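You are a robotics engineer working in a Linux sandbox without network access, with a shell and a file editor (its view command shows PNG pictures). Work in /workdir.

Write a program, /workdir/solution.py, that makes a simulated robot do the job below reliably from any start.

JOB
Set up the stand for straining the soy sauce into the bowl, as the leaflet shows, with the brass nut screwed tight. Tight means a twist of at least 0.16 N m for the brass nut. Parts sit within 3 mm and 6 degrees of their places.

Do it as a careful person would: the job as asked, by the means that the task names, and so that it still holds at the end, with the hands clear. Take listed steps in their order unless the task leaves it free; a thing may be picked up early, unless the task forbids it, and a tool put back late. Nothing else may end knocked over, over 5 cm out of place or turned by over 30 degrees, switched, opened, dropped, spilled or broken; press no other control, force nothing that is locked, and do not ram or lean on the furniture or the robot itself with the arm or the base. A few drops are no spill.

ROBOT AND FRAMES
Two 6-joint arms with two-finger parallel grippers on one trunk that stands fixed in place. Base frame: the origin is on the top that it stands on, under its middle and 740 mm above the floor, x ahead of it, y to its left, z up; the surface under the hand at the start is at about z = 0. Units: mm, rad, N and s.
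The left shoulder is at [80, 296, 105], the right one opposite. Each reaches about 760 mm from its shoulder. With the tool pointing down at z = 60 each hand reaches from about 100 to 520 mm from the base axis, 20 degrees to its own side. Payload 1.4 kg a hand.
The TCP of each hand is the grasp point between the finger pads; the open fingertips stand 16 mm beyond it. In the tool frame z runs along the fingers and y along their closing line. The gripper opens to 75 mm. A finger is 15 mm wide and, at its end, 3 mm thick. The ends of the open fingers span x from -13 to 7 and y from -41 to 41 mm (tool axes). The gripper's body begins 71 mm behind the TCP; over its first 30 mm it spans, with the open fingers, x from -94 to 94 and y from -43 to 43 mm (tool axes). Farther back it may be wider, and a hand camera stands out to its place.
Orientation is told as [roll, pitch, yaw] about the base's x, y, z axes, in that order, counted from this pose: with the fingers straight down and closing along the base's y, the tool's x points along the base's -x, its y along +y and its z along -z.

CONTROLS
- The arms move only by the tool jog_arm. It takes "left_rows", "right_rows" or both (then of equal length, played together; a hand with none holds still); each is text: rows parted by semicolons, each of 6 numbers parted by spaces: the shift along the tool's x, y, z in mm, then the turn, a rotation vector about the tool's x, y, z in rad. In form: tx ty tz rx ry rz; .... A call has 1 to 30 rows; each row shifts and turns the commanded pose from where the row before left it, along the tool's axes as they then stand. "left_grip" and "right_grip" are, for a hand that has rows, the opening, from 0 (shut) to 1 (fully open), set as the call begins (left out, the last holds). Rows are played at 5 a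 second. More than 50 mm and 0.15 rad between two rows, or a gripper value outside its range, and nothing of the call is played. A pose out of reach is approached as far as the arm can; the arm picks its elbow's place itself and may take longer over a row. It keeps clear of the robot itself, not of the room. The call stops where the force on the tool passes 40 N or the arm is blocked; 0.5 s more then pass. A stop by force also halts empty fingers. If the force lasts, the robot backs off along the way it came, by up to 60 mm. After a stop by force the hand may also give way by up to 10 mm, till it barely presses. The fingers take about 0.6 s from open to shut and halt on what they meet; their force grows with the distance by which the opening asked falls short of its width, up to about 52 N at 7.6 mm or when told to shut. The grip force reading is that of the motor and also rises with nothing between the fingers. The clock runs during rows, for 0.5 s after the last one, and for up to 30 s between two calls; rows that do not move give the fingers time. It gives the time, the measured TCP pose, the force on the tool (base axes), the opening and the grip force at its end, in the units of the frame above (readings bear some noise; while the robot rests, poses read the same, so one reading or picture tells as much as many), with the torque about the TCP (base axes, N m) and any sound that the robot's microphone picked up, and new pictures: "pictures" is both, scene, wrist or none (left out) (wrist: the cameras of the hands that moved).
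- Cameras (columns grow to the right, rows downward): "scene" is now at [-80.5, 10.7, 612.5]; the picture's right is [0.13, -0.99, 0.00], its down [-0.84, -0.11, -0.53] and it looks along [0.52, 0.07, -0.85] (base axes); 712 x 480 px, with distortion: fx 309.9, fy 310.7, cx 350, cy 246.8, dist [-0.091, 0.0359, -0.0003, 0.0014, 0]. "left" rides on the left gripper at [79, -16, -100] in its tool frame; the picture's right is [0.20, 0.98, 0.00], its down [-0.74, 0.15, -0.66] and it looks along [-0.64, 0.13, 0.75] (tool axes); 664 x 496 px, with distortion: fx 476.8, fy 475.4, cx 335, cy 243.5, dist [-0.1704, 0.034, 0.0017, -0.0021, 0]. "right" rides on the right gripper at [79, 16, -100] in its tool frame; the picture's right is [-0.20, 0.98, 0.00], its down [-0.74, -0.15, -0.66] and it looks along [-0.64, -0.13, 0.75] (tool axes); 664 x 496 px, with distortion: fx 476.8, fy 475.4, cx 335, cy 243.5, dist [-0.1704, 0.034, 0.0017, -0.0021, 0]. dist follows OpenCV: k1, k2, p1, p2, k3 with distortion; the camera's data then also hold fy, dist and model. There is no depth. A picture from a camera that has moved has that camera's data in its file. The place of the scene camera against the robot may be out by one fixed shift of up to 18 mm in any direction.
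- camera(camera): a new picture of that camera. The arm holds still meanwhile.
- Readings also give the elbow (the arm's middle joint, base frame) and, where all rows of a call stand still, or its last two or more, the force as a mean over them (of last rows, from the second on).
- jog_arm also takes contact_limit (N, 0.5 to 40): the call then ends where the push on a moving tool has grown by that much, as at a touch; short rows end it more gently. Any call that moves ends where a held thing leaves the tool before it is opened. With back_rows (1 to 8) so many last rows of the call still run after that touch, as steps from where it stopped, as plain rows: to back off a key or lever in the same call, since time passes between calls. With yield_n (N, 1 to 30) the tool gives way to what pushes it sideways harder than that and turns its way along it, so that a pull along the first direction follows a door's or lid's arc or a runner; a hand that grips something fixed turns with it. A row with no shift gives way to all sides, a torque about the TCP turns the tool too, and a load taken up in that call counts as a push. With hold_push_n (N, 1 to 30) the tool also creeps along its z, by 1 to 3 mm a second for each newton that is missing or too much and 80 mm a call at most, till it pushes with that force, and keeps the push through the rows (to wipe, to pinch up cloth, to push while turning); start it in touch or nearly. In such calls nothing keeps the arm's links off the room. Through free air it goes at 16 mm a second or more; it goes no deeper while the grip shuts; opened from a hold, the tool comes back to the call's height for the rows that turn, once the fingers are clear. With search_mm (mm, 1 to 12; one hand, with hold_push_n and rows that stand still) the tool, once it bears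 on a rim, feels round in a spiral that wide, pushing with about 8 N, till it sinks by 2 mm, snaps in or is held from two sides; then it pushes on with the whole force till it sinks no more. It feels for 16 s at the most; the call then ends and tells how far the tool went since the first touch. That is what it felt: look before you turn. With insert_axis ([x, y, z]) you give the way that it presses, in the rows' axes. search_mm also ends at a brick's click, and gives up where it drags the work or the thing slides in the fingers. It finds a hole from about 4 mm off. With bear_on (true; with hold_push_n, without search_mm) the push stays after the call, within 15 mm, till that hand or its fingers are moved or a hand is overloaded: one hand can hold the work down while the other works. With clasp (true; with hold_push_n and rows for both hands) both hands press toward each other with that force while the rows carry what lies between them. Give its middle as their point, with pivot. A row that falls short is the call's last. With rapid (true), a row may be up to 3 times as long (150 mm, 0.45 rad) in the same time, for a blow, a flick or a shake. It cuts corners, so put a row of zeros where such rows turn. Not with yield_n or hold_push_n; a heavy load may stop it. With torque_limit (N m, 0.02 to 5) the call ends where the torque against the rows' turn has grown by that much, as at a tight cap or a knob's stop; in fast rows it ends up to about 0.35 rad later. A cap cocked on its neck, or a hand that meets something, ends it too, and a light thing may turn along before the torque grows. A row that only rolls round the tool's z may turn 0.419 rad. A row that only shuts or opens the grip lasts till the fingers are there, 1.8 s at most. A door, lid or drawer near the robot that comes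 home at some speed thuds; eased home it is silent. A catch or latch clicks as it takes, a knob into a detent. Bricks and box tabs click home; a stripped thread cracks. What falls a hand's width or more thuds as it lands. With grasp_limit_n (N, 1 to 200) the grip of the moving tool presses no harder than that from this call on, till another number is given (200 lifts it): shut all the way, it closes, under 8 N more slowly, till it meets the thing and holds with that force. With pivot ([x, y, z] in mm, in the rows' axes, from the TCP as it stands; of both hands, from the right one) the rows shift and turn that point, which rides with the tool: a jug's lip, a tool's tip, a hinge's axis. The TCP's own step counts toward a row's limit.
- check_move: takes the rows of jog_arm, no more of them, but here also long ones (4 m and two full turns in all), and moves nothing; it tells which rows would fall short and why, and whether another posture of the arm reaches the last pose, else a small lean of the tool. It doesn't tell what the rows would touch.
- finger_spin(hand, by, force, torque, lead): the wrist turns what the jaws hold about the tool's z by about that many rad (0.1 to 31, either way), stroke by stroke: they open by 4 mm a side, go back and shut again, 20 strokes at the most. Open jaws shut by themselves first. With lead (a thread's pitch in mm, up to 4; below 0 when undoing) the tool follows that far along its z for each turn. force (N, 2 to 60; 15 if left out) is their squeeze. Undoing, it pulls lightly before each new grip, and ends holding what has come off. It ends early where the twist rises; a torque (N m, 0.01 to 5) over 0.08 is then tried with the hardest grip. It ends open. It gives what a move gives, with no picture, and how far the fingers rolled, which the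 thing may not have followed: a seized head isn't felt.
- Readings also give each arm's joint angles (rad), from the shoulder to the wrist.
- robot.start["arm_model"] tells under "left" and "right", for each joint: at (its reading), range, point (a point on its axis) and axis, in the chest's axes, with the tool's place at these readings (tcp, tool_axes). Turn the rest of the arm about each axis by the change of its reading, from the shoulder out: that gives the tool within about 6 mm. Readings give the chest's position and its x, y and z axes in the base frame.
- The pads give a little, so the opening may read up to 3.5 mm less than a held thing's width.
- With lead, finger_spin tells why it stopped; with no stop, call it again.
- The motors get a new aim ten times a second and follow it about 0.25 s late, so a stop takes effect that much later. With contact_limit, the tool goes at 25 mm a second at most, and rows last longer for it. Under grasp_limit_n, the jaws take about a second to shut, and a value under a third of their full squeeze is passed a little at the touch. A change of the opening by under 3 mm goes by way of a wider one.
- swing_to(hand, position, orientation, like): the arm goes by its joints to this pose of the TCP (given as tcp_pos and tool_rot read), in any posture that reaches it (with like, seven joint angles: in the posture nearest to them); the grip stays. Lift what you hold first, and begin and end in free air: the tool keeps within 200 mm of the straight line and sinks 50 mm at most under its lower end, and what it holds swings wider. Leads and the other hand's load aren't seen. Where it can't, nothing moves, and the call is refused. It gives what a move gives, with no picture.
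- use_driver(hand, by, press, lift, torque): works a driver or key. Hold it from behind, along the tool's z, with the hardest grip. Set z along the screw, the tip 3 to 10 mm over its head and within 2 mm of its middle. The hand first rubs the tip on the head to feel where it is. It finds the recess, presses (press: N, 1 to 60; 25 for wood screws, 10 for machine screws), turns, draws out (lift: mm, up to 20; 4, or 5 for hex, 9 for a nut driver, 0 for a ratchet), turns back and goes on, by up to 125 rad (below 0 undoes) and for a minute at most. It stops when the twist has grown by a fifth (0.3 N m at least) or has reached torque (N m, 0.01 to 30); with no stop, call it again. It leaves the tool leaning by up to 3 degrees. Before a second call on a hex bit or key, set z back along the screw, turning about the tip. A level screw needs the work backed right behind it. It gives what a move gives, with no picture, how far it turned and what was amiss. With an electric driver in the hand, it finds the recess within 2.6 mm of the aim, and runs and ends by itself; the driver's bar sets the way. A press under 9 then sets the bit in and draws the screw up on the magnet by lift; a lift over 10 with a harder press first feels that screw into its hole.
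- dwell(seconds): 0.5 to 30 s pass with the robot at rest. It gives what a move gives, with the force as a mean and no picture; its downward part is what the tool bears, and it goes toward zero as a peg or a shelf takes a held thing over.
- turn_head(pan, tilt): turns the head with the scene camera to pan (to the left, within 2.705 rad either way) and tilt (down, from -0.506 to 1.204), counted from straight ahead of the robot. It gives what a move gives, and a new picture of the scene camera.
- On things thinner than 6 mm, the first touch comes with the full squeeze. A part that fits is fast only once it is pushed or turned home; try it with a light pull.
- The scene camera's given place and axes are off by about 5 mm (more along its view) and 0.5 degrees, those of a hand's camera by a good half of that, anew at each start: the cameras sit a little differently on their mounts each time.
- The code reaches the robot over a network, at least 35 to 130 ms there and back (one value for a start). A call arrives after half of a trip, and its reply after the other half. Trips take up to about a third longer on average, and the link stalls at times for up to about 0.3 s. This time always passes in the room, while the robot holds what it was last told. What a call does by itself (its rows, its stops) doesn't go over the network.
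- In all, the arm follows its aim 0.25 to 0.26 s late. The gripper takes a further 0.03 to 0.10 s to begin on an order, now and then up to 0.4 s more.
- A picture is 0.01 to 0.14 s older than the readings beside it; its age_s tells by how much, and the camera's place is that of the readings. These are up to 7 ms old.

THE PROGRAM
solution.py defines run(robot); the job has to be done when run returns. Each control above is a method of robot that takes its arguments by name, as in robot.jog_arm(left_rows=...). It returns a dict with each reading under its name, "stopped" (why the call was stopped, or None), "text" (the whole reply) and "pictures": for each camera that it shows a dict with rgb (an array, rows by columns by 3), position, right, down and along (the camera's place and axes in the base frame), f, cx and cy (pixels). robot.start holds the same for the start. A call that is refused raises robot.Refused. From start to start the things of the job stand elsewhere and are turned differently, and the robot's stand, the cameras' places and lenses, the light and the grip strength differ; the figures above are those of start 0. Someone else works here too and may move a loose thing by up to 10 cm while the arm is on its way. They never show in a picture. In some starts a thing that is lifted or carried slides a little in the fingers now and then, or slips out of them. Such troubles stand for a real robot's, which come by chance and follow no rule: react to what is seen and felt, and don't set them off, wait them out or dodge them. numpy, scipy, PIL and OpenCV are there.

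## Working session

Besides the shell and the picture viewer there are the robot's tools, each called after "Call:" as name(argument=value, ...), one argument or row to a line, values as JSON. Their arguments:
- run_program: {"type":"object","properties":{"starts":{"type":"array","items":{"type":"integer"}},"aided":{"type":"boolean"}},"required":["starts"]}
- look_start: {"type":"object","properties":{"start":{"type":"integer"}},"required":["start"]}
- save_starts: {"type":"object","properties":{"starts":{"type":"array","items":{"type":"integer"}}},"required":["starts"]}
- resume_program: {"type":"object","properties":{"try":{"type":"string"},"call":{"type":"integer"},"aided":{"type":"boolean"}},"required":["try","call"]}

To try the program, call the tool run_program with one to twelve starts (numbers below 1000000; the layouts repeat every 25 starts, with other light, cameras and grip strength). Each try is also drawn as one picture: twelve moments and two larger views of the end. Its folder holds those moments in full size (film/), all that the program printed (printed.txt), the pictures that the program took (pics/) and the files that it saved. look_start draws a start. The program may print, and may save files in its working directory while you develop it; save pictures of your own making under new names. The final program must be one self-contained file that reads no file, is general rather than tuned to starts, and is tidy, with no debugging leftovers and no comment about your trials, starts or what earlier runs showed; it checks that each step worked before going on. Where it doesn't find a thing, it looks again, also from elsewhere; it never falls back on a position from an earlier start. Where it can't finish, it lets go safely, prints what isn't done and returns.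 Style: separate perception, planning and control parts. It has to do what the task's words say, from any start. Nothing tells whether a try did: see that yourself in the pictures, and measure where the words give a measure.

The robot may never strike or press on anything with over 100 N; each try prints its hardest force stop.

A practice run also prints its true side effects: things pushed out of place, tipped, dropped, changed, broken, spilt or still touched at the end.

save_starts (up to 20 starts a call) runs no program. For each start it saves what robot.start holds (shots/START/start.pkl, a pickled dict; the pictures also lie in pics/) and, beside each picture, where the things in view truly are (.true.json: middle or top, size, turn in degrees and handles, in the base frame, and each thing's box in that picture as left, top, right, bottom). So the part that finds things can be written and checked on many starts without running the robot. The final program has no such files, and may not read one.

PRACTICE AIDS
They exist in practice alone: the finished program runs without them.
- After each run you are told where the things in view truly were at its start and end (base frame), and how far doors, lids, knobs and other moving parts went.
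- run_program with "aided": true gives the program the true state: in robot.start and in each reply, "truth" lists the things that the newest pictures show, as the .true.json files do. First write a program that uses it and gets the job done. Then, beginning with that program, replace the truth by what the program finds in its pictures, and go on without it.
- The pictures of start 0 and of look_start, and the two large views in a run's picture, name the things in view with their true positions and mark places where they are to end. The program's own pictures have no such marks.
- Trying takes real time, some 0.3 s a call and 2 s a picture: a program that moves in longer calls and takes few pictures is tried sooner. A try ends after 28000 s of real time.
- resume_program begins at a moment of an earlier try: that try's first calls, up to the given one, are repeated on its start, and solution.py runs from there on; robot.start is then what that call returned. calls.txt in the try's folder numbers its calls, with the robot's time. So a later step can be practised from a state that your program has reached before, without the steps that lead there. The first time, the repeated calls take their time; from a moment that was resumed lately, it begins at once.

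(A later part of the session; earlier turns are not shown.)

```bash
cd /workdir; cat src/36_world.py src/38_find.py
```

```text
SEEN = 0.45   # the share of a thing's outline that must lie on edges for a picture to bear it out


class World:
    """All that is believed, and the ways in which pictures change it."""

    def __init__(self):
        self.belief = Filter()
        self.arms = {side: Arm(self.belief, side) for side in SIDES}
        self.head = Head(self.belief)
        self.bodies = []
        self.white = {}           # each camera's colour cast
        self.table_depth = None   # how far inside the table's edge each spot of the grid lies

    def add(self, kind):
        self.bodies.append(Body(self.belief, kind))
        return self.bodies[-1]

    def view(self, name, picture):
        """A picture with the robot's own parts masked out."""
        view = View(picture)
        view.source = self.arms.get(name, self.head)
        self.recall(view)
        for arm in self.arms.values():
            view.covered |= arm_mask(view, arm)
        view.white = self.white.setdefault(name, view.daylight())
        return view

    def align_fingers(self, arm, picture):
        """Learn how a hand's camera sits from a picture of its empty fingers against a plain background."""
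        def poses_of(state):
            return inverse(arm.lens(state))[..., None, :, :]

        view, solid = View(picture), finger_solid(arm.opening)
        view.covered[rack_row(view, arm):] = True
        poses, slopes = self.belief.linearise(poses_of)
        noise = spread(0.15, 0.002)
        fit = Fit(view, [solid], poses, slopes @ self.belief.covariance @ slopes.T + noise).solve()
        if fit.support[0] > 0.4:
            self.belief.absorb(poses_of, noise, fit)
        return fit.support[0]

    def top_at(self, spots):
        """The height of the table, board or base at each spot."""
        heights = np.zeros(len(spots))
        for body in self.bodies:
            if body.solid in FLAT_SOLIDS:
                slab = body.solid.pieces[0]
                inside = slab.distance(apply(inverse(body.pose()), np.c_[spots, np.full(len(spots), 4.0)])) < 0
                heights[inside] = slab.vertices[:, 2].max()
        return heights

    def ground(self, body):
        """Take in that a loose part touches the top under it, unless it plainly lies on something else."""
        pose, vertices = body.pose(), body.solid.vertices
        points = apply(pose, vertices)
        gaps = points[:, 2] - np.min([self.top_at(points[:, :2] + aside) for aside in 3 * SQUARE[:, :2, 0]], 0)
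        if -8 < gaps.min() < 4.5:
            slopes = np.r_[pose[2, :3], np.cross(vertices[gaps.argmin()], pose[2, :3])]
            self.belief.constrain(body.block, slopes, -gaps.min(), 0.6)

    def is_open(self, spots, skip=()):
        """Which spots are in front of the leaflet and not taken by the robot or by a known thing."""
        free = norm(spots) > 65
        for foot in ARM_FEET.values():
            free &= (abs(spots - foot[:2, 3]) > FOOT.pieces[0].vertices.max(0)[:2]).any(1)
        for body in self.bodies:
            if body in skip or body.solid in FLAT_SOLIDS or body.carrier is not None:
                continue
            if body.kind is LEAFLET:
                x, y, _ = apply(inverse(body.pose()), np.c_[spots, np.zeros(len(spots))]).T
                free &= (x < body.solid.low[0]) | ((abs(y) > body.solid.high[1]) & (x < 0))
            else:
                hull = ConvexHull(apply(body.pose(), body.solid.vertices)[:, :2]).equations
                free &= (spots @ hull[:, :2].T + hull[:, 2]).max(1) > (-12 if body.kind in (RING_ARM, POST) else 5)
        return free

    def recall(self, view):
        """Turn the believed scene camera to where it was for a picture."""
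        if view.source is self.head:
            self.head.note(view.told_pose)

    def placed(self, view, skip=()):
        """Solids and their poses in a camera's axes, for all things but some."""
        seen = inverse(view.source.camera())
        return [(body.solid, seen @ body.pose()) for body in self.bodies if body not in skip]

    def in_view(self, view, body):
        points = apply(inverse(view.source.camera()) @ body.pose(), body.solid.cloud)
        return view.shows(points).sum() >= 5

    def register(self, view, bodies):
        """Fit things to a picture and learn from those that it bears out.  Returns each one's support."""
        self.recall(view)
        bodies = [body for body in bodies if self.in_view(view, body)]
        verdict = {}
        while bodies:
            def poses_of(state):
                return inverse(view.source.camera(state))[..., None, :, :] @ np.stack([b.pose(state) for b in bodies], -3)

            poses, slopes = self.belief.linearise(poses_of)
            noise = block_diag(*[fit_noise(view, body.solid, pose) for body, pose in zip(bodies, poses)])
            steady = slopes @ self.belief.covariance @ slopes.T + noise
            slips = {body: slopes[:, body.block] @ body.slip @ slopes[:, body.block].T
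                     for body in self.bodies if body.slip is not None}
            fit = Fit(view, [body.solid for body in bodies], poses, steady + sum(slips.values()),
                      self.placed(view, bodies)).solve()
            verdict.update({body: support for body, support, count in zip(bodies, fit.support, fit.counts) if count >= 25})
            good = (fit.support >= SEEN) & (fit.counts >= 10)
            if good.all():
                for body in slipped(fit, steady, slips):
                    body.loosen()
                self.belief.absorb(poses_of, noise, fit)
                view.source.looks += 1
                for body in bodies:
                    if body.is_loose:
                        self.ground(body)
                break
            bodies = list(itertools.compress(bodies, good))
        return verdict

    def relocate(self, view, body, candidates, covariance, least=0.6):
        """Seek a carried thing near some poses in its carrier's axes.  Returns whether it was found."""
        carrier = inverse(view.source.camera()) @ body.carrier.pose()
        fits = [Fit(view, [body.solid], pose[None], covariance, self.placed(view, [body])).solve(tries=1)
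                for pose in carrier @ candidates]
        best = max(fits, key=lambda fit: fit.support[0] * fit.counts[0] / (fit.counts[0] + 20))
        if best.support[0] < least or best.counts[0] < 25:
            return False
        body.put(body.carrier, inverse(carrier) @ best.poses[0], covariance, body.slip)
        return self.register(view, [body]).get(body, 0.0) >= SEEN


def slipped(fit, prior, slips):
    """The things that have slipped: those whose slips, added to a prior, explain a fit better."""
    slips = dict(slips)
    while slips:
        body = max(slips, key=lambda each: fit.evidence(prior + slips[each]))
        if fit.evidence(prior + slips[body]) < fit.evidence(prior) + 1:
            return
        prior = prior + slips.pop(body)
        yield body


def arm_mask(view, arm):
    """The pixels where an arm shows; what it holds in front of itself is left free."""
    seen = inverse(view.source.camera())
    near, far = np.zeros((2, *view.covered.shape), np.uint8)
    if arm is view.source:
        near[rack_row(view, arm):] = 1
    else:
        centres, radii = arm.spheres(arm.pose())
        reach = norm((seen @ arm.pose())[:3, 3])
        for centre, radius in zip(apply(seen, centres[radii > 5]), radii[radii > 5]):
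            if centre[2] > radius and norm(centre[:2]) < 1.6 * centre[2]:
                pixel, size = view.project(centre).astype(int).tolist(), int(radius / centre[2] * view.focal[0]) + 2
                cv2.circle(far if norm(centre) > reach else near, pixel, size, 1, -1)
        if arm.load:
            far[view.silhouette(arm.load.solid, seen @ arm.load.pose(), 10)] = 0
    return (near + far > 0) | view.silhouette(finger_solid(arm.opening), seen @ arm.pose(), 3)


def rack_row(view, arm):
    """The row of a hand's picture below which its own gripper's body may show."""
    return int(view.project(apply(inverse(arm.lens()), np.array([(7.0, 0, -62)])))[0, 1]) - 25


def fit_noise(view, solid, pose):
    """What a fitted pose is off by however many edges bear it out: blur and the model's own errors."""
    middle = apply(pose, solid.middle[None])[0]
    across = 0.08 + 0.12 * norm(middle) / view.focal[0]
    ray = pose[:3, :3].T @ unit(middle)
    noise = spread(across, across / solid.radius)
    noise[:3, :3] += np.outer(ray, ray) * (across * norm(middle) / solid.radius) ** 2
    return carried(shift(*solid.middle), noise)
# =============================================================================
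# Perception: finding things
# =============================================================================

TABLE_SHAPE = (220, 90)
TABLE_GRID = np.stack(np.meshgrid(np.arange(TABLE_SHAPE[1]), np.arange(TABLE_SHAPE[0]) - 110), -1).reshape(-1, 2) * 8.0


@dataclass
class Sighting:
    score: float
    pose: np.ndarray


def resting_spread(kind, pose):
    """How far a sighted thing may be from its resting pose: loose parts can lie tilted on an edge."""
    upright = spread((4, 4, 3), (0.1, 0.1, 0.12)) if kind.width else spread((8, 8, 0.3), (0.002, 0.002, 0.04))
    middle = apply(pose, kind.solid.middle[None])[0]
    return carried(inverse(pose) @ shift(*middle), upright)


def facing_patches(view, solid, pose):
    """Pixels of a solid's coloured patches that face the camera, by colour."""
    points, normals, colours, _ = solid.patches
    seen = apply(pose, points)
    keep = ((normals @ pose[:3, :3].T * unit(seen)).sum(1) < -0.25) & view.shows(seen)
    keep[keep] = ~solid.hides(pose, seen[keep])
    return {name: view.project(seen[keep & (colours == name)]) for name in np.unique(colours[keep])}


def colour_match(view, patches, moves=np.zeros((1, 2))):
    shares = [view.lookup(view.colour(name), pixels[:40] + moves[:, None] if len(pixels) < 40 else
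                          pixels[::len(pixels) // 20] + moves[:, None]).mean(1) for name, pixels in patches.items()]
    return np.mean(shares, 0) if shares else np.zeros(len(moves))


def colour_marks(world, view, kind):
    """For each spot of the table, how much a picture shows a patch of a thing's colour and size there."""
    seen, solid = inverse(view.source.camera()), kind.solid
    colour = view.colour(kind.colour).copy()
    for body in world.bodies:
        if body.kind in (TUB, BASE) and kind.width:
            colour[view.silhouette(body.solid, seen @ body.pose(), 1)] *= 0.3
    points = apply(seen, np.c_[TABLE_GRID, np.full(len(TABLE_GRID), solid.middle[2] + 4)])
    pixels, sums = view.project(points), cv2.integral(colour)
    half = np.sort(solid.high - solid.low)[1] / 2 * view.focal[0] / np.maximum(points[:, 2:], 20)

    def mean_within(reach):
        (left, top), (right, bottom) = (np.clip(pixels + way * reach + 1, 0, view.size).astype(int).T for way in (-1, 1))
        total = sums[bottom, right] - sums[top, right] - sums[bottom, left] + sums[top, left]
        return total / np.maximum((right - left) * (bottom - top), 1)

    return (mean_within(0.8 * half) - mean_within(1.8 * half)) * view.shows(points)


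def table_spots(world, views):
    """Which spots of the grid lie on the table: those within the hull of all the wood and boards seen."""
    wood = np.zeros(len(TABLE_GRID), bool)
    for view in views:
        points = apply(inverse(view.told_pose), np.c_[TABLE_GRID, np.zeros(len(TABLE_GRID))])
        wood |= view.shows(points) & (view.lookup(cv2.blur(view.colour("wood"), (7, 7)), view.project(points)) > 0.7)
    wood |= world.top_at(TABLE_GRID) > 0
    count, labels = cv2.connectedComponents(wood.reshape(TABLE_SHAPE).astype(np.uint8))
    largest = np.bincount(labels.ravel(), minlength=2)[1:].argmax() + 1
    hull = ConvexHull(TABLE_GRID[labels.ravel() == largest]).equations
    return -(TABLE_GRID @ hull[:, :2].T + hull[:, 2]).max(1)


def likely_spots(world, views, kind, skip, vain):
    """The free spots that best match a thing's colour, each with the view that shows it most fully."""
    marks = []
    for view in views:
        world.recall(view)
        marks.append(colour_marks(world, view, kind))
    marks = np.max(marks, 0) * (world.is_open(TABLE_GRID, skip) & (world.table_depth > 0) if kind.width else 1)
    for spot in vain:
        marks[norm(TABLE_GRID - spot) < 40] = 0
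    for _ in range(8):
        if marks.max() < 0.02:
            return
        spot = TABLE_GRID[marks.argmax()]
        marks[norm(TABLE_GRID - spot) < max(kind.solid.radius, 30)] = 0
        yield spot, clearest_view(views, spot, kind.solid.radius)


def clearest_view(views, spot, radius):
    points = apply(shift(*spot, 15) @ circle(12), np.array([(radius, 0, 0), (radius / 2, 0, 0)])).reshape(-1, 3)
    seen = [apply(inverse(view.told_pose), points) for view in views]
    return views[np.argmax([view.shows(ring).mean() + 0.1 * unit(ring)[:, 2].mean() for view, ring in zip(views, seen)])]


def guesses_near(world, view, kind, spot, reach, groups):
    """Resting poses within reach of a spot, scored by how the picture's edges and colours suit them."""
    camera, solid = view.source.camera(), kind.solid
    place = shift(*spot, world.top_at(spot[None])[0] if kind.width else 0.0)
    scale = view.focal[0] / norm(place[:3, 3] + solid.middle[2] * UP - camera[:3, 3])
    factor = min(1.0, 38 / (scale * solid.radius))
    small = view.shrunk(factor) if factor < 0.9 else view
    span = reach * scale * small.size[0] / view.size[0]
    moves = np.stack(np.meshgrid(*[np.arange(-span, span + 1, 1.5)] * 2), -1).reshape(-1, 2)
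    width, height = small.size
    guesses = []
    for unusual, group in enumerate(kind.resting_poses[:groups]):
        for pose in place @ group:
            seen = inverse(camera) @ pose
            outline = visible_outline(small, solid, seen, (), 2.5)
            if len(outline[0]) < 12:
                continue
            pixels, normals, _ = small.contour(seen, *outline[:2])
            columns, rows = (np.clip(pixels[:, axis] + moves[:, axis, None] + 0.5, 0, last).astype(np.int32)
                             for axis, last in enumerate((width - 1, height - 1)))
            edges = small.edge_maps.ravel()[(rows * width + columns) * 8 + direction_bins(normals)]
            marks = 3 * edges.sum(1) / (len(pixels) + 10) + 0.5 * colour_match(small, facing_patches(small, solid, seen), moves)
            middle = apply(pose, solid.middle[None])[0]
            pixel = small.project(apply(seen, solid.middle[None])[0]) + moves[marks.argmax()]
            ray = camera[:3, :3] @ small.rays(pixel)[0]
            moved = camera[:3, 3] + ray * (middle[2] - camera[2, 3]) / ray[2] - middle
            guesses.append(Sighting(marks.max() - 0.05 * bool(unusual), shift(*moved) @ pose))
    return guesses


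def examine(world, view, kind, guess, skip):
    """Refine a guess at full resolution and score it anew."""
    camera, solid = view.source.camera(), kind.solid
    seen = inverse(camera) @ guess.pose
    prior = resting_spread(kind, guess.pose)
    blockers = [(other, pose) for other, pose in world.placed(view, skip) if other not in FLAT_SOLIDS]
    fit = Fit(view, [solid], seen[None], prior, blockers).solve(tries=1)
    if fit.counts[0] < 12:
        return Sighting(0.0, guess.pose)
    pixels, normals, _ = fit.contours()
    standout = view.lookup(view.edge_maps, pixels)[np.arange(len(pixels)), direction_bins(normals)].mean()
    edges = (0.6 * fit.support[0] + 1.4 * standout) * fit.counts[0] / (fit.counts[0] + 10)
    unlikely = 0.003 * fit.step @ np.linalg.solve(prior, fit.step) + 0.04 * (tilt_of(guess.pose) > 0.1)
    colours = colour_match(view, facing_patches(view, solid, fit.poses[0]))[0]
    cloud = apply(fit.poses[0], solid.cloud)
    taken = max([(other.distance(apply(inverse(pose), cloud)) < 3).mean() for other, pose in blockers], default=0)
    beyond = 10 * apply(fit.poses[0], solid.patches[0][solid.patches[2] == kind.colour])
    borrowed = max([other.hides(pose, beyond).mean() for other, pose in blockers if kind.colour in other.colours], default=0)
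    return Sighting(edges + 0.4 * colours - 0.3 * borrowed - unlikely - 2 * max(taken - 0.1, 0), camera @ fit.poses[0])


def sight(world, view, kind, spot, reach, skip=(), groups=None, tries=3):
    """The best-fitting pose of a thing near a spot; groups limits how many ways of lying are tried."""
    world.recall(view)
    guesses = sorted(guesses_near(world, view, kind, spot, reach, groups), key=lambda guess: -guess.score)
    guesses = [guess for guess in guesses[:tries] if guess.score > max(0.3, guesses[0].score - 0.3)]
    sightings = [examine(world, view, kind, guess, skip) for guess in guesses]
    return max(sightings, key=lambda sighting: sighting.score, default=Sighting(0.0, shift(*spot, 0)))


def find(world, views, kind, skip=(), vain=()):
    """The best sighting of a thing anywhere in some views: first as it usually stands, then in any way.

    Spots where it has been sought in vain are left out.
    """
    best = Sighting(0.0, np.eye(4))
    for groups in (1, None):
        for spot, view in likely_spots(world, views, kind, skip, vain):
            sighting = sight(world, view, kind, spot, 20 if kind.width else 80, skip, groups)
            best = max(best, sighting, key=lambda each: each.score)
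            if best.score > 1.0:
                break
        if best.score > 0.85:
            break
    return best
```

```bash
cd /workdir; cat src/40_room.py src/42_plans.py
```

```text
# =============================================================================
# Planning: free space and routes
# =============================================================================

JOINT_REACH_LOW = np.array([-2.0, -1.2, 0.45, -1.465, -1.35, -1.87])
JOINT_REACH_HIGH = np.array([2.0, 1.95, 2.9, 1.465, 1.35, 1.87])
ROUTE_GAP, ARM_MARGIN = 18.0, 8.0


@dataclass
class Obstacle:
    low: np.ndarray
    high: np.ndarray
    distance: object

    @classmethod
    def of_solid(cls, solid, pose, margin=0.0):
        corners, back = apply(pose, solid.corners), inverse(pose)
        return cls(corners.min(0) - margin, corners.max(0) + margin,
                   lambda points: solid.distance(apply(back, points)) - margin)

    @classmethod
    def of_capsule(cls, start, end, radius):
        start, end = np.array(start, float), np.array(end, float)
        return cls(np.minimum(start, end) - radius, np.maximum(start, end) + radius,
                   lambda points: segment_distance(points, start, end) - radius)

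    @classmethod
    def of_spheres(cls, centres, radii):
        def distance(points):
            return np.min([norm(points - centre) - radius for centre, radius in zip(centres, radii)], 0)

        return cls((centres - radii[:, None]).min(0), (centres + radii[:, None]).max(0), distance)


def gaps_to(obstacles, points, radii, enough):
    """For each set of spheres, the gap to the nearest obstacle; gaps beyond enough are not told apart."""
    gaps = np.full(len(points), float(enough))
    points, reach = np.ascontiguousarray(np.moveaxis(points, 2, 0), np.float32), np.float32(radii + enough)
    low, high = points - reach, points + reach
    lowest, highest = low.min(2).T, high.max(2).T
    for obstacle in obstacles:
        near = np.nonzero((lowest < obstacle.high).all(1) & (highest > obstacle.low).all(1) & (gaps > -15))[0]
        within = (low[:, near] < obstacle.high[:, None, None]) & (high[:, near] > obstacle.low[:, None, None])
        rows, columns = np.nonzero(within.all(0))
        if len(rows):
            np.minimum.at(gaps, near[rows], obstacle.distance(points[:, near[rows], columns].T) - radii[columns])
    return gaps


def arm_obstacles(arm, tool):
    """An arm with its tool at a pose, with what it holds, and with the margin that the robot keeps from itself."""
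    centres, radii = arm.spheres(tool)
    groups = [slice(0, 7), slice(7, len(LINK_RADII)), np.nonzero(radii[len(LINK_RADII):] > 5)[0] + len(LINK_RADII)]
    fingers = apply(tool, np.array([(x, y * (arm.opening / 2 + 5), z) for y in (-1, 1)
                                    for x, z in [(-3, 4), (-14, -22), (-15, -48), (-50, -48)]]))
    return ([Obstacle.of_spheres(centres[group], radii[group] + ARM_MARGIN) for group in groups]
            + [Obstacle.of_spheres(fingers, np.tile([13.0, 23.0, 26.0, 26.0], 2) + ARM_MARGIN)]
            + [Obstacle.of_solid(body.solid, tool @ body.relative()) for body in [arm.load] if body])


def strain(postures):
    """How awkward postures are: near the ends of the joints, or far out.  Infinite where out of reach."""
    margins = np.minimum(postures - JOINT_REACH_LOW, JOINT_REACH_HIGH - postures)
    wrist = (UPPER_ARM * np.sin(postures[..., 1]) - FOREARM_RISE * np.cos(postures[..., 1] + postures[..., 2])
             + FOREARM * np.sin(postures[..., 1] + postures[..., 2]))
    costs = (np.exp(-np.maximum(margins, 0) / 0.12).sum(-1) + 0.3 * postures[..., 4] ** 2 + 0.08 * postures[..., 5] ** 2
             + (wrist / 450) ** 2 + np.exp(-wrist / 40))
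    return np.where((margins > 0).all(-1) & (wrist > -10), costs, np.inf)


class Room:
    """What one arm has to keep clear of."""

    def __init__(self, world, arm, skip=(), alone=False, ahead=()):
        """Some things may be skipped, or the other arm; or more poses of that arm's tool be kept free for it."""
        self.arm, self.base, self.bends = arm, arm.base(), arm.bends(arm.posture)
        self.doubt = 24.0 * 0.3 ** arm.looks
        self.obstacles = [Obstacle.of_solid(body.solid, body.pose(), 0 if body.trusted else 8) for body in world.bodies
                          if body not in skip and body.carrier not in world.arms.values()]
        self.obstacles += [Obstacle.of_capsule(*capsule) for capsule in MAST]
        for other in world.arms.values():
            x, y, z = ARM_FEET[other.side][:3, 3]
            self.obstacles.append(Obstacle.of_solid(FOOT, shift(x, y, 0)))
            if other is not arm and not alone:
                self.obstacles += [each for tool in [other.pose(), *ahead] for each in arm_obstacles(other, tool)]

    def postures(self, tools):
        return solve_joints(inverse(self.base) @ tools) - self.bends

    def tools(self, postures):
        return self.base @ tool_pose(postures + self.bends)

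    def gaps_of(self, points, radii, enough):
        """For each set of spheres, the gap to the table or the nearest obstacle."""
        gaps = gaps_to(self.obstacles, points, radii, enough + self.doubt)
        return np.minimum(gaps, (points[..., 2] - radii).min(1)) - self.doubt

    def gaps(self, postures, opening, cargo=np.zeros((0, 3)), enough=12.0):
        """The gap that the arm, its hand and some carried points (tool axes) leave in each posture."""
        if len(postures) > 600:
            return np.concatenate([self.gaps(chunk, opening, cargo, enough) for chunk in np.array_split(postures, 2)])
        links = self.base @ link_poses(postures + self.bends)
        centres, radii = hand_spheres(self.arm.side, round(opening))
        centres, radii = np.vstack([centres, cargo]), np.r_[radii, np.zeros(len(cargo))]
        hand, moving = apply(links[:, 5] @ WRIST_TO_TOOL, centres), LINK_INDEX > 1
        gaps = self.gaps_of(np.concatenate([link_centres(links)[:, moving], hand], 1),
                            np.r_[LINK_RADII[moving], radii], enough)
        outer = (radii > 5) | (np.arange(len(radii)) % 4 == 0)
        own = segment_distance(hand[:, outer], links[:, 1, None, :3, 3], links[:, 2, None, :3, 3]) - radii[outer]
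        return np.minimum(gaps, own.min(1) - 45)

    def route(self, goal):
        """Corners of a short joint path to a posture, found in a road map whose edges are checked on demand."""
        arm, start = self.arm, self.arm.posture
        cargo = apply(arm.load.relative(), arm.load.solid.cloud) if arm.load else np.zeros((0, 3))

        def gaps(postures):
            return self.gaps(postures, arm.opening, cargo, ROUTE_GAP)

        ends = np.array([start, goal])
        end_gaps, end_marks = gaps(ends) - 2.5, self.marks(ends)

        def is_free(postures):
            away = norm(self.marks(postures)[:, None] - end_marks).max(2)
            return gaps(postures) >= np.minimum((end_gaps + 0.12 * np.maximum(away - 15, 0)).min(1), ROUTE_GAP - 0.1)

        def edge_is_free(a, b):
            length = norm(np.diff(self.marks(np.linspace(a, b, 6)), axis=0)).max(1).sum()
            return is_free(np.linspace(a, b, 2 + int(length / 7))).all()

        if edge_is_free(start, goal):
            return ends
        for count in (60, 200):
            nodes = self.waypoints(ends, count)
            nodes = np.vstack([ends, nodes[is_free(nodes)]])
            marks = self.marks(nodes)
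            lengths = norm(marks[:, None] - marks).mean(2) + 40 * norm(nodes[:, None] - nodes) + 30
            lengths[0, 1] = lengths[1, 0] = np.inf
            checked = np.zeros(lengths.shape, bool)
            for _ in range(3 * count):
                total, previous = dijkstra(lengths, indices=1, return_predecessors=True)
                if not np.isfinite(total[0]):
                    break
                path = [0]
                while path[-1] != 1:
                    path.append(previous[path[-1]])
                for a, b in zip(path, path[1:]):
                    if not (checked[a, b] or edge_is_free(nodes[a], nodes[b])):
                        lengths[a, b] = lengths[b, a] = np.inf
                        break
                    checked[a, b] = checked[b, a] = True
                else:
                    return nodes[path]
        raise Setback(f"no free route for the {arm.side} arm")

    def marks(self, postures):
        """Three points of the hand, by which its travel is measured."""
        return apply(self.tools(postures), np.array([(0.0, 0, 10), (80, 0, -100), (-44, 0, -166)]))

    def waypoints(self, ends, count):
        """Postures that may lead round obstacles: the ends backed off or raised, and others between them."""
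        tools = self.tools(ends)
        eased = [shift(0, 0, rise) @ tools @ shift(0, 0, -back) for rise in (0, 40, 90, 160) for back in (0, 50, 110)]
        eased = self.postures(np.concatenate(eased[1:]))
        eased = np.vstack([eased[np.isfinite(strain(eased))], PARKED, [(end[0], *PARKED[1:]) for end in ends]])
        pairs = np.vstack([ends, eased])[RANDOM.integers(len(eased) + 2, size=(2, count))]
        mixed = pairs[0] + (pairs[1] - pairs[0]) * RANDOM.random((count, 1)) + RANDOM.normal(size=(count, 6)) * 0.18
        return np.vstack([eased, np.clip(mixed, JOINT_REACH_LOW, JOINT_REACH_HIGH)])
# =============================================================================
# Planning: grips, regrasps and viewpoints
# =============================================================================

STAND_OFF = 50.0                                                # the straight way in and out along the fingers
JAW_ROOM = 18.0                                                 # opening beyond a part's width
LIFT = 30.0                                                     # the straight way up from the table
PAD_POINTS = [(-4.0, 0.0, 0.0), (-1.0, 5.0, 0.2), (1.5, 10.0, 0.8)]   # x and z on the pad, and their cost
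REGRASP_COST = 20.0


def opening_for(kind):
    return min(kind.width + JAW_ROOM, FULL_OPENING)


@lru_cache(maxsize=None)
def grips_for(kind):
    """Tool poses in a part's axes at which only the pads touch it, and the cost of each."""
    leans = np.radians([*range(-165, -24, 15), *range(-24, 90, 6), *range(90, 181, 15)])
    leans = leans[abs(leans) <= kind.lean]
    pad_x, pad_z, pad_costs = np.array(PAD_POINTS).T
    grips = products(kind.pinches, turn(Y, -leans), DOWN, shift(-pad_x, 0, -pad_z))
    costs = np.tile(pad_costs * (0.5 + (kind.width / 28) ** 2), len(grips) // len(pad_costs))
    part = [Obstacle.of_solid(kind.solid, np.eye(4))]
    for opening, back, needed in [(kind.width + 6, 0, 1.0)] + [(opening_for(kind), back, 4.0) for back in (0, 20)]:
        centres, radii = hand_spheres(None, round(opening))
        gaps = np.concatenate([gaps_to(part, apply(some, centres - back * UP), radii, 5.0)
                               for some in np.array_split(grips, 1 + len(grips) // 500)])
        grips, costs = grips[gaps > needed], costs[gaps > needed]
    return grips, costs


def hold_costs(room, kind, tools, rise, least_gap=2.0):
    """The cost of holding a part at each tool pose, with the way in, the way out and a straight rise."""
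    shape, tools = tools.shape[:-2], tools.reshape(-1, 4, 4)
    wide, shut = opening_for(kind), kind.width
    ways = [(0, 0, wide), (0, STAND_OFF, wide), (rise, 0, shut), (0, 0, shut), (0, STAND_OFF / 2, wide)]
    ways += [(height, 0, shut) for height in np.linspace(0, rise, int(rise / 35) + 2)[1:-1]]
    alive, costs, gaps = np.nonzero(tools[:, 2, 2] < 0.2)[0], np.zeros(len(tools)), np.full(len(tools), np.inf)
    for up, back, _ in ways[:3]:
        costs[alive] += strain(room.postures(shift(0, 0, up) @ tools[alive] @ shift(0, 0, -back))) / 3
        alive = alive[np.isfinite(costs[alive])]
    for up, back, opening in ways:
        if not len(alive):
            break
        postures = room.postures(shift(0, 0, up) @ tools[alive] @ shift(0, 0, -back))
        gaps[alive] = np.minimum(gaps[alive], room.gaps(postures, opening))
        alive = alive[gaps[alive] > least_gap]
    result = np.full(len(tools), np.inf)
    result[alive] = costs[alive] + 4 * np.exp(-gaps[alive] / 3.5)
    return result.reshape(shape)


@dataclass
class Stop:
    """A pose to which a part may be taken, and what it still costs to get it from there to its seat."""
    pose: np.ndarray
    rise: float
    value: float = 0.0


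class Transfer:
    """The cheapest way to bring a part to its seat: straight, or by setting it down and taking it anew."""

    def __init__(self, world, part, seat, rise):
        self.world, self.part, self.kind = world, part, part.kind
        self.rooms = {side: Room(world, arm, [part], alone=True) for side, arm in world.arms.items()}
        self.grips, self.grip_costs = grips_for(self.kind)
        self.seat = Stop(seat, rise)
        self.stops, self.spare = [self.seat], spare_poses(world, part)
        self.onward = {side: self.costs_at(side, self.seat, self.grips).min(1) for side in SIDES}

    def costs_at(self, side, stop, grips, least_gap=2.0):
        """Costs by grip and by symmetry of the part."""
        tools = stop.pose @ self.kind.symmetry @ grips[:, None]
        return hold_costs(self.rooms[side], self.kind, tools, stop.rise, least_gap)

    def best_pick(self, stop):
        """The cost, the side and the tool pose of the best way to take the part on from a stop."""
        choices = [(np.inf, "", None)]
        for side, onward in self.onward.items():
            useful = np.isfinite(onward)
            if useful.any():
                costs = self.costs_at(side, stop, self.grips[useful]) + (onward + self.grip_costs)[useful, None]
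                grip, turned = np.unravel_index(costs.argmin(), costs.shape)
                choices.append((costs.min(), side, stop.pose @ self.kind.symmetry[turned] @ self.grips[useful][grip]))
        return min(choices, key=lambda choice: choice[0])

    def widen(self):
        """Allow the part to be set down in some more places."""
        poses = next(self.spare, None)
        if poses is None:
            raise Setback("no way was found to hold it")
        stops = [Stop(pose, LIFT) for pose in poses]
        for stop in stops:
            stop.value = REGRASP_COST + self.best_pick(stop)[0]
        stops = [stop for stop in stops if np.isfinite(stop.value)]
        some = RANDOM.permutation(len(self.grips))[:400]
        for stop, (side, onward) in itertools.product(stops, self.onward.items()):
            onward[some] = np.minimum(onward[some], self.costs_at(side, stop, self.grips[some]).min(1) + stop.value)
        self.stops += stops

    def pick(self, rise):
        """The side and the tool pose with which to take the part where it lies."""
        while True:
            cost, side, tool = self.best_pick(Stop(self.part.pose(), rise))
            if np.isfinite(cost):
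                return side, tool
            self.widen()

    def destination(self, side):
        """The stop to go to with the part as it is held, and the part's pose there."""
        grip = inverse(self.part.relative())[None]
        while True:
            for stop in sorted(self.stops, key=lambda stop: stop.value):
                costs = self.costs_at(side, stop, grip, least_gap=-1.0)[0]
                if np.isfinite(costs.min()):
                    return stop, stop.pose @ self.kind.symmetry[costs.argmin()]
            self.widen()


def clearing_height(world, part):
    """How far a part must rise straight up to be free of the table and of what is round it."""
    heights = np.arange(0.0, 140.0, 4.0)
    room = Room(world, world.arms["left"], [part], alone=True)
    clouds = apply(shift(0, 0, heights) @ part.pose(), part.solid.cloud)
    return heights[room.gaps_of(clouds, np.zeros(clouds.shape[1]), 8.0) < 6].max(initial=-12) + 12


def clear_places(world, part):
    """Level places with room round them, best first, spread over the part of the table that the arms reach."""
    heights = world.top_at(TABLE_GRID).reshape(TABLE_SHAPE).astype(np.float32)
    free = (world.is_open(TABLE_GRID, [part]) & (world.table_depth > 20)).reshape(TABLE_SHAPE) & (heights < BASE_HEIGHT)
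    level = cv2.morphologyEx(heights, cv2.MORPH_GRADIENT, np.ones((3, 3))) == 0
    space, flat = (8 * cv2.distanceTransform(mask.astype(np.uint8), cv2.DIST_L2, 3).ravel() for mask in (free, level))
    radius = min(part.solid.radius, 45)
    marks = np.minimum(space - radius, 50) + 0.3 * np.minimum(flat, 90) - 0.15 * norm((TABLE_GRID - (330, 0)) * (1.5, 0.6))
    marks[(flat < radius + 4) | (space < radius + 15) | (TABLE_GRID[:, 0] > 470)] = -np.inf
    places = []
    while len(places) < 16 and np.isfinite(marks.max()):
        places.append(shift(*TABLE_GRID[marks.argmax()], heights.ravel()[marks.argmax()]))
        marks[norm(TABLE_GRID - places[-1][:2, 3]) < 80] = -np.inf
    return places


def spare_poses(world, part):
    """Batches of poses in which a part could be set down safely: first the usual way, then in other ways."""
    places, room = clear_places(world, part), Room(world, world.arms["left"], [part], alone=True)
    for group, first in itertools.product(part.kind.resting_poses[not part.kind.stands:], range(0, len(places), 4)):
        poses = products(places[first:first + 4], group[RANDOM.integers(2) if len(group) > 1 else 0::2])
        clouds = apply(poses, part.solid.cloud)
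        tops = world.top_at(clouds[..., :2].reshape(-1, 2)).reshape(len(poses), -1)
        gaps = gaps_to(room.obstacles, clouds + 16 * UP, np.zeros(clouds.shape[1]), 16.0)
        yield poses[(np.ptp(tops, axis=1) == 0) & (gaps > 14)]


def best_stroke(world, part, seat):
    """The side, the grip and the headings with which a part on its seat is best turned clockwise."""
    grips, grip_costs = grips_for(part.kind)
    steps, choices = -np.arange(72) * np.pi / 36, []
    for side, arm in world.arms.items():
        room = Room(world, arm, [part], alone=True)
        worst = costs = hold_costs(room, part.kind, seat @ turn(Z, steps) @ grips[:, None], 10.0) + grip_costs[:, None]
        for length in range(1, 20):
            worst = np.maximum(worst, np.roll(costs, -length, 1))
            grip, first = np.unravel_index(worst.argmin(), worst.shape)
            choices.append((worst.min() + 60 / length, side, grips[grip], steps[first] + steps[:length + 1]))
    cost, *stroke = min(choices, key=lambda choice: choice[0])
    if not np.isfinite(cost):
        raise Setback("no way was found to turn it")
    return stroke


def viewpoints(room, target, distance, elevation, unlike=()):
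    """Postures, best first, in which a hand's camera has a clear view of a point.

    The wished distance and elevation are met where the arm can; so is the wish to look
    across some directions.
    """
    azimuths, elevations, ranges, rolls = (axis.ravel() for axis in np.meshgrid(
        np.arange(24) * np.pi / 12, np.radians([6, 15, 25, 35, 45, 55, 68]),
        distance * np.array([0.85, 1, 1.25, 1.6]), np.radians([0, 30, -30, 60, -60, 90, -90])))
    sights = shift(*target) @ turn(Z, azimuths) @ turn(Y, elevations + np.pi / 2)
    cameras = sights @ shift(0, 0, -ranges) @ turn(Z, rolls - np.pi / 2) @ turn(X, -0.16)
    postures = room.postures(cameras @ inverse(room.arm.lens()))
    costs = (0.4 * strain(postures) + 4 * np.log(ranges / distance) ** 2 + 2.5 * (elevations - elevation) ** 2
             + 0.1 * norm(np.nan_to_num(postures) - room.arm.posture) + 0.15 * RANDOM.random(len(ranges)))
    for direction in unlike:
        costs += 3 * (sights[:, :3, 2] @ direction) ** 4
    order = np.argsort(costs)[:min(400, np.isfinite(costs).sum())]
    rays = apply(sights[order], np.linspace(-45, -0.75 * distance, 12)[:, None] * UP)
    costs[order] += 0.25 * (14 - room.gaps_of(rays, np.zeros(12), 14.0))
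    order = order[room.gaps(postures[order], FULL_OPENING, enough=31.0) > 30]
    return [(costs[index], postures[index]) for index in sorted(order, key=lambda index: costs[index])]


def sweep_spots(world, first):
    """Spots that between them cover the part of the table within reach, the nearest to a given one first."""
    spots = TABLE_GRID[(world.table_depth > 40) & (TABLE_GRID[:, 0] > 90) & (TABLE_GRID[:, 0] < 560)]
    spots = spots[np.argsort(norm(spots - first))]
    while len(spots):
        yield spots[0]
        spots = spots[norm(spots - spots[0]) > 200]
```

```bash
cd /workdir; cat src/50_control.py src/60_scout.py
```

```text
# =============================================================================
# Control: soft joints with friction
# =============================================================================

STIFFNESS = np.array([80.0, 80.0, 80.0, 10.0, 10.0, 10.0])                # N m / rad
DRY_FRICTION = np.array([0.0053, 0.007, 0.008, 0.009, 0.010, 0.012])      # rad of lag
LOAD_FRICTION = np.array([0.0, 0.0018, 0.0019, 0.010, 0.006, 0.0])        # rad of lag per N m carried
SAG = np.array([0.0, 0.00033, 0.00062, 0.0014, 0.010, 0.0])               # rad per N m of the arm's own weight
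ROW_LIMIT = np.array([48.0, 0.145])                                       # mm and rad a row
RUN_UP = np.array([0.01, 0.015, 0.015, 0.015, -0.02, 0.02])               # rad that get a joint sliding smoothly
NO_FORCE = np.zeros(3)


def step_sizes(joints):
    """The shift and the turn of the tool between successive postures."""
    poses = tool_pose(joints)
    return norm(to_step(inverse(poses[:-1]) @ poses[1:]).reshape(-1, 2, 3))


def paced(corners, pace):
    """Postures along a path of straight joint moves, one for each row; pace is a share of the top speed."""
    share = np.linspace(0, 1, 12, endpoint=False)[:, None]
    dense = np.vstack([a + (b - a) * share for a, b in zip(corners, corners[1:])] + [corners[-1]])
    time = np.r_[0, np.cumsum((step_sizes(dense) / (pace * ROW_LIMIT)).max(1) + 1e-9)]
    rows = np.r_[0.5, np.ones(int(time[-1])), 0.6, 0.3, 0.1]
    marks = np.cumsum(rows) / rows.sum() * time[-1]
    return np.stack([np.interp(marks, time, column) for column in dense.T], 1)


def between(start, end, count):
    """Poses evenly along the straight way from one pose to another, without the first."""
    shares = np.arange(1, count + 1)[:, None] / count
    return start @ from_step(shares * to_step(inverse(start) @ end))


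def error_weights(tool, point):
    """Turns a step of the tool into a weighted error at a point that rides with it; sideways counts most."""
    return np.diag([1, 1, 0.4, 50, 50, 50]) @ block_diag(tool[:3, :3], tool[:3, :3]) @ adjoint(shift(*-point))


class Leads:
    """Learns for each joint by how much its command must lead: a steady bias, and a factor on its friction."""
    SCATTER = 0.0035

    def __init__(self):
        self.mean = np.tile([0.0, 1.0], (6, 1))
        self.covariance = np.tile(np.diag([0.004, 0.2]) ** 2, (6, 1, 1))

    def loosen(self, bias, factor):
        self.covariance[:, 0, 0] += np.square(bias)
        self.covariance[:, 1, 1] += factor ** 2

    def learn(self, rubbing, short):
        """Take in how far each joint fell short after moving against a signed friction (0 if it stood)."""
        slopes = np.c_[rubbing != 0, rubbing]
        shared = np.einsum("jab,jb->ja", self.covariance, slopes)
        gains = shared / ((shared * slopes).sum(1) + self.SCATTER ** 2)[:, None]
        self.mean += gains * np.clip(short, -0.04, 0.04)[:, None]
        self.mean[:, 1] = np.clip(self.mean[:, 1], 0.4, 2.0)
        self.covariance -= gains[:, :, None] * shared[:, None]


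class Hand:
    """Drives one arm: leads each joint by its friction and its load, so that it comes to rest where wanted."""

    def __init__(self, rig, arm):
        self.rig, self.arm, self.side = rig, arm, arm.side
        self.command = read_joints(rig.reply, self.side)
        self.way = np.zeros(6)   # the direction in which each joint last moved
        self.leads = Leads()

    def note(self, reply):
        readings = read_joints(reply, self.side)
        lag = (self.neutral(readings) - self.command) / (self.friction(readings) * self.leads.mean[:, 1])
        self.arm.note(readings, np.clip(lag, -1, 1), reply[self.side + "_gripper_width"])

    def friction(self, joints):
        return DRY_FRICTION + LOAD_FRICTION * abs(weight_torques(joints) + self.arm.load_torques(joints))

    def neutral(self, joints):
        """The commands that just bear the weights in some postures."""
        return joints - SAG * weight_torques(joints) - self.arm.load_torques(joints) / STIFFNESS + self.leads.mean[:, 0]

    def led(self, path, ways):
        """The commands that bring the joints to some postures, moving in the given directions."""
        return self.neutral(path) + ways * (self.friction(path) * self.leads.mean[:, 1] + self.arm.play)

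    def take_load(self, body):
        """Reckon with a held thing's weight from now on, or with none."""
        before = self.arm.load_torques(self.arm.posture)
        self.arm.load = body
        self.leads.mean[:, 0] *= body is not None
        self.leads.loosen(0.4 * abs(self.arm.load_torques(self.arm.posture) - before) / STIFFNESS, 0.0)

    def rows_for(self, commands):
        """The rows of jog_arm for joint commands, split where they are too long, and the command after each."""
        corners = np.vstack([self.command, commands])
        while len(long := np.nonzero((step_sizes(corners) > ROW_LIMIT).any(1))[0]):
            corners = np.insert(corners, long + 1, (corners[long] + corners[long + 1]) / 2, 0)
        poses = tool_pose(corners)
        return [" ".join(f"{value:.5f}" for value in row) for row in to_step(inverse(poses[:-1]) @ poses[1:])], corners[1:]

    def send(self, commands, **options):
        rows, commands = self.rows_for(np.clip(commands, JOINT_LOW, JOINT_HIGH))
        for first in range(0, len(rows), 30):
            self.command = commands[first:first + 30][-1]
            reply = self.rig.call("jog_arm", **{self.side + "_rows": ";".join(rows[first:first + 30])}, **options)
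            if reply["stopped"] or "out of reach" in reply["text"]:
                self.resync()
                raise Setback(f"the {self.side} arm was stopped: {reply['stopped'] or 'a row fell short'}")

    def resync(self):
        """Command the arm to where it stands, so that the command is known again."""
        readings = self.arm.readings
        self.command, self.way = self.neutral(readings), np.zeros(6)
        pose = ARM_FEET[self.side] @ tool_pose(self.command) @ inverse(DOWN)
        self.rig.call("swing_to", hand=self.side, position=pose[:3, 3].tolist(),
                      orientation=Rotation.from_matrix(pose[:3, :3]).as_euler("xyz").tolist(),
                      like=self.rig.reply[self.side + "_joint angles"])

    def follow(self, path, force=NO_FORCE, free=True, **options):
        """Follow postures, one a row, pushing with a force; free: touching nothing, so that errors can be learnt from."""
        if not np.isfinite(path).all():
            raise Setback(f"the {self.side} arm cannot reach so far")
        marks, ways = self.arm.posture, []
        for posture in path:
            moving = abs(posture - marks) > 0.0012
            self.way, marks = np.where(moving, np.sign(posture - marks), self.way), np.where(moving, posture, marks)
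            ways.append(self.way)
        moved = marks != self.arm.posture
        self.leads.loosen(0.001 + 0.003 * min(abs(path[-1] - self.arm.posture).max(), 1), 0.03)
        self.send(self.led(path, np.array(ways)) + tool_torques(path, np.zeros(3), force) / STIFFNESS, **options)
        if free:
            self.leads.learn(moved * self.way * self.friction(path[-1]), path[-1] - self.arm.posture)

    def travel(self, corners):
        """Go through free air by some postures."""
        self.follow(paced(corners, 0.5 if self.arm.load else 0.8))

    def glide(self, tool, speed=40.0, free=True):
        """Go straight to a pose of the tool, at so many mm a second."""
        start = self.arm.pose()
        size = norm(to_step(inverse(start) @ tool).reshape(2, 3)) @ (1, 120)
        path = self.arm.posture_for(between(start, tool, 1 + int(5 * size / speed)))
        self.follow(np.vstack([path, path[-1]]), free=free)

    def trim(self, tool, point, tolerance, tries=4):
        """Bring a point that rides with the tool to where it is at a pose, moving as few joints as will do it."""
        subsets, weights = np.array(list(itertools.product((0, 1), repeat=6))), error_weights(tool, point)
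        for _ in range(tries):
            posture = self.arm.posture
            error, slopes = weights @ to_step(inverse(self.arm.pose()) @ tool), weights @ tool_slopes(posture)
            changes = np.linalg.pinv(slopes * subsets[:, None]) @ error
            risks = norm(changes @ slopes.T - error) ** 2 + subsets @ norm(0.002 * slopes.T) ** 2
            if norm(error) < tolerance or risks.argmin() == 0:
                return
            chosen, change = subsets[risks.argmin()] > 0, changes[risks.argmin()]
            self.way = np.where(chosen, np.sign(change), self.way)
            self.leads.loosen(0.002 * chosen, 0.02)
            self.send(np.tile(np.where(chosen, self.led(posture + change, self.way), self.command), (2, 1)))
            self.leads.learn(chosen * self.way * self.friction(posture), posture + change - self.arm.posture)

    def swoop(self, tool, point, drop, free=True):
        """Bring a point of the tool straight down to where it is at a pose.

        Each joint either slides steadily or is set beforehand and stands still,
        so that the errors repeat and can be learnt.
        """
        goal, weights = self.arm.posture_for(tool), error_weights(tool, point)
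        if not np.isfinite(goal).all():
            raise Setback(f"the {self.side} arm cannot reach so far")
        slopes, upward = weights @ tool_slopes(goal), weights[:, :3] @ tool[2, :3]
        sliding = abs(np.linalg.pinv(slopes) @ upward) > 0.0015
        descent = goal + np.linspace(drop, 0, 1 + round(drop / 2.5))[:, None] * (np.linalg.pinv(slopes * sliding) @ upward)
        run_up = descent[0] + np.array([1, 1, 0.5])[:, None] * RUN_UP * ~sliding
        self.leads.loosen(0.003 * free, 0.0)
        self.follow(np.vstack([run_up, descent, goal]), free=free)

    def relax(self):
        """Take the strain out of the joints, leaving the tool where it is."""
        self.way = np.zeros(6)
        self.send(self.neutral(self.arm.posture)[None])

    def set_opening(self, opening, **options):
        grip = float(np.clip(opening / FULL_OPENING, 0, 1))
        self.send(self.command[None], **{self.side + "_grip": grip}, **options)

    def close(self, force):
        self.set_opening(0.0, grasp_limit_n=force)


class Rig:
    """The robot's controls; every reply is passed on to the world's beliefs."""

    def __init__(self, robot, world):
        self.robot, self.world, self.reply = robot, world, robot.start
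        self.hands = {side: Hand(self, arm) for side, arm in world.arms.items()}
        for hand in self.hands.values():
            hand.note(self.reply)

    def call(self, control, **arguments):
        try:
            reply = getattr(self.robot, control)(**arguments)
        except self.robot.Refused as refusal:
            raise Setback(f"{control} was refused: {refusal}") from refusal
        if "left_joint angles" in reply:
            self.reply = reply
            for hand in self.hands.values():
                hand.note(reply)
        return reply

    def picture(self, name):
        return self.call("camera", camera=name)["pictures"][name]

    def other(self, hand):
        return next(other for other in self.hands.values() if other is not hand)

    def go(self, hand, posture):
        """Take an arm round all obstacles to a posture."""
        if abs(hand.arm.posture - posture).max() > 0.03:
            hand.travel(Room(self.world, hand.arm).route(posture))

    def park(self, hand):
        self.go(hand, PARKED)

    def unfold(self):
        """Raise both arms from where they start, without knowing yet what stands near them."""
        for hand in self.hands.values():
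            hand.resync()
            start = hand.arm.posture
            hand.travel([start, start - (0, 0.6, 0, 0, 0, 0), PARKED])
# =============================================================================
# The job: looking
# =============================================================================

SURVEY_PANS = (-0.6, 0.0, 0.6)
SEARCH_ORDER = ("bowl", "spacer", "gauze disc", "nut", "basket", "lower arm", "upper arm", "cup", "funnel")
PART_KINDS = {step.part: step.kind for step in STEPS}
LIKELY, SURE = 0.55, 0.76   # scores of a sighting that is worth a closer look, and of one that needs none


class Scout:
    """Moves the cameras about to find things and to make sure of them."""

    def __init__(self, rig):
        self.rig, self.world = rig, rig.world
        self.things = {}

    def look(self, name):
        """Take a picture and fit all trusted things to it.  Returns it, and how well it bears each one out."""
        view = self.world.view(name, self.rig.picture(name))
        verdict = self.world.register(view, [body for body in self.world.bodies if body.trusted])
        for body, support in verdict.items():
            if support < 0.3 and body.is_loose and max(verdict.values()) > 0.6:
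                body.trusted = False
        return view, verdict

    def aim(self, target, distance, elevation, unlike=(), hands=None, ahead=()):
        """Bring the camera of an empty hand to a clear view of a point.  Returns that hand, or None."""
        hands = hands or [hand for hand in self.rig.hands.values() if not hand.arm.load]
        for crowded in (True, False):
            choices = [(cost + index, hand, posture) for hand in hands for index, (cost, posture) in enumerate(
                viewpoints(Room(self.world, hand.arm, ahead=ahead), target, distance, elevation, unlike)[:3])]
            for _, hand, posture in sorted(choices, key=lambda choice: choice[0]):
                with suppress(Setback):
                    self.rig.go(hand, posture)
                    return hand
            if crowded:
                for hand in hands:
                    self.rig.park(hand)
        return None

    def scene_views(self, tilt):
        """Pictures of the whole table from the head, with the arms out of the way."""
        for hand in self.rig.hands.values():
            self.rig.park(hand)
        return [self.world.view("scene", self.rig.call("turn_head", pan=pan, tilt=tilt)["pictures"]["scene"])
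                for pan in SURVEY_PANS]

    def note(self, name, kind, pose):
        """Believe a thing to lie about so."""
        if name not in self.things:
            self.things[name] = self.world.add(kind)
        self.things[name].put(None, pose, resting_spread(kind, pose))
        return self.things[name]

    def lose(self, name):
        """Doubt where a part is; it may lie on the table under where it was."""
        kind = self.things[name].kind
        x, y, _ = kind.centre(self.things[name].pose())
        self.note(name, kind, shift(x, y, 0) @ kind.resting_poses[0][0]).trusted = False

    def survey(self):
        """Find everything roughly from the head, then make sure of it from near by."""
        for hand in self.rig.hands.values():
            for opening in (25.0, FULL_OPENING):
                hand.set_opening(opening)
                self.world.align_fingers(hand.arm, self.rig.picture(hand.side))
        views = self.survey_furniture()
        self.note("post", POST, self.things["green board"].pose() @ POST_HOLDER)
        for name in SEARCH_ORDER:
            self.note(name, PART_KINDS[name], find(self.world, views, PART_KINDS[name]).pose)
        for hand in self.rig.hands.values():
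            board = self.things["green board" if hand.side == "left" else "blue board"]
            for body, distance in ((self.things["base"], 430.0), (board, 340.0)):
                if self.aim(body.pose()[:3, 3], distance, 0.75, hands=[hand]):
                    self.look(hand.side)
            self.rig.park(hand)

    def survey_furniture(self):
        """Find the landmarks and the larger obstacles.  Returns the head's pictures."""
        for tilt in (1.0, 0.85, 1.15):
            views = self.scene_views(tilt)
            for name, kind in FURNITURE.items():
                skip = [self.things.get(name)]
                if kind is LEAFLET:
                    spot = self.things["base"].pose()[:2, 3] + (250, -170)
                    sighting = sight(self.world, clearest_view(views, spot, 200), kind, spot, 150, skip)
                else:
                    sighting = find(self.world, views, kind, skip)
                self.note(name, kind, sighting.pose).trusted = kind.solid in FLAT_SOLIDS and sighting.score > 0.6
            landmarks = [body for body in self.world.bodies if body.solid in FLAT_SOLIDS]
            if all(body.trusted for body in landmarks):
                for view in views:
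                    self.world.register(view, landmarks)
                self.world.table_depth = table_spots(self.world, views)
                return views
        raise Setback("the base and the two boards were not all found")

    def doubtful(self):
        """The parts that have only been seen from afar, or are not where they were."""
        return {name: body for name, body in self.things.items() if body.kind.width and not body.trusted}

    def clear_doubts(self, needed):
        """Look closely at all doubtful parts and search for those that are missing, at any rate for the needed one."""
        for name in sorted(self.doubtful(), key=lambda name: self.things[name].pose()[1, 3]):
            if not self.things[name].trusted:
                self.inspect(name)
        for name, body in self.doubtful().items():
            if not body.trusted:
                self.seek(name, thorough=body is needed)
        if not needed.trusted:
            raise Setback("it was not found")

    def confirm(self, view, name, spot, reach):
        """Trust a part if a close picture shows it plainly near a spot.  Returns the sighting's score.

        A missing part that looks much like it is trusted instead if it fits better.
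        """
        doubtful, kind = self.doubtful(), self.things[name].kind
        rivals = {name: kind} | {other: body.kind for other, body in doubtful.items()
                                 if body.kind.colour == kind.colour and body.kind is not kind and body.kind is not POST}
        for groups in (1, None):
            sightings = {other: sight(self.world, view, rival, spot, reach, doubtful.values(), groups)
                         for other, rival in rivals.items()}
            winner = max(sightings, key=lambda other: sightings[other].score)
            if sightings[winner].score > 0.9:
                break
        if sightings[winner].score > SURE:
            if winner != name:
                x, y, _ = rivals[winner].centre(self.things[winner].pose())
                self.note(name, kind, shift(x, y, 0) @ kind.resting_poses[0][0])
            body = self.note(winner, rivals[winner], sightings[winner].pose)
            body.trusted = self.world.register(view, [body]).get(body, 0.0) >= SEEN
        return sightings[name].score

    def inspect(self, name):
        """Look closely where a part is believed to be, and again from elsewhere while it seems to be near."""
        body, unlike = self.things[name], []
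        for _ in range(3):
            spot = body.kind.centre(body.pose())
            hand = self.aim(spot, 200 + 1.2 * body.solid.radius, 0.75, unlike)
            if not hand:
                break
            view = self.look(hand.side)[0]
            unlike.append(view.source.camera()[:3, 2])
            score = self.confirm(view, name, spot[:2], 25.0)
            for other, neighbour in self.doubtful().items():
                centre = neighbour.kind.centre(neighbour.pose())
                seen = apply(inverse(view.source.camera()), centre[None])
                if (other != name and not neighbour.trusted and norm(seen[0]) < 380 and unit(seen[0])[2] > 0.88
                        and view.shows(seen)[0]):
                    self.confirm(view, other, centre[:2], 25.0)
            if body.trusted:
                break
            sighting = find(self.world, [view], body.kind, self.doubtful().values())
            if sighting.score > max(score, LIKELY):
                self.note(name, body.kind, sighting.pose)
            elif score < LIKELY:
                break
        return body.trusted

    def leads(self, name, thorough):
        """Sightings of a missing part: from the head, and if thorough from the hands all over the table."""
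        kind, vain = self.things[name].kind, []
        last_seen = kind.centre(self.things[name].pose())[:2]
        for tilt in (1.0, 1.15)[:1 + thorough]:
            views = self.scene_views(tilt)
            for _ in range(3):
                sighting = find(self.world, views, kind, self.doubtful().values(), vain)
                if sighting.score > 0:
                    vain.append(kind.centre(sighting.pose)[:2])
                    yield sighting
        for spot in sweep_spots(self.world, last_seen) if thorough else ():
            hand = self.aim(np.r_[spot, 20], 340.0, 0.9)
            if hand:
                sighting = find(self.world, [self.look(hand.side)[0]], kind, self.doubtful().values())
                if sighting.score > LIKELY:
                    yield sighting

    def seek(self, name, thorough):
        """Follow up leads till a part is found."""
        body = self.things[name]
        for sighting in self.leads(name, thorough):
            self.note(name, body.kind, sighting.pose)
            if self.inspect(name):
                return
```

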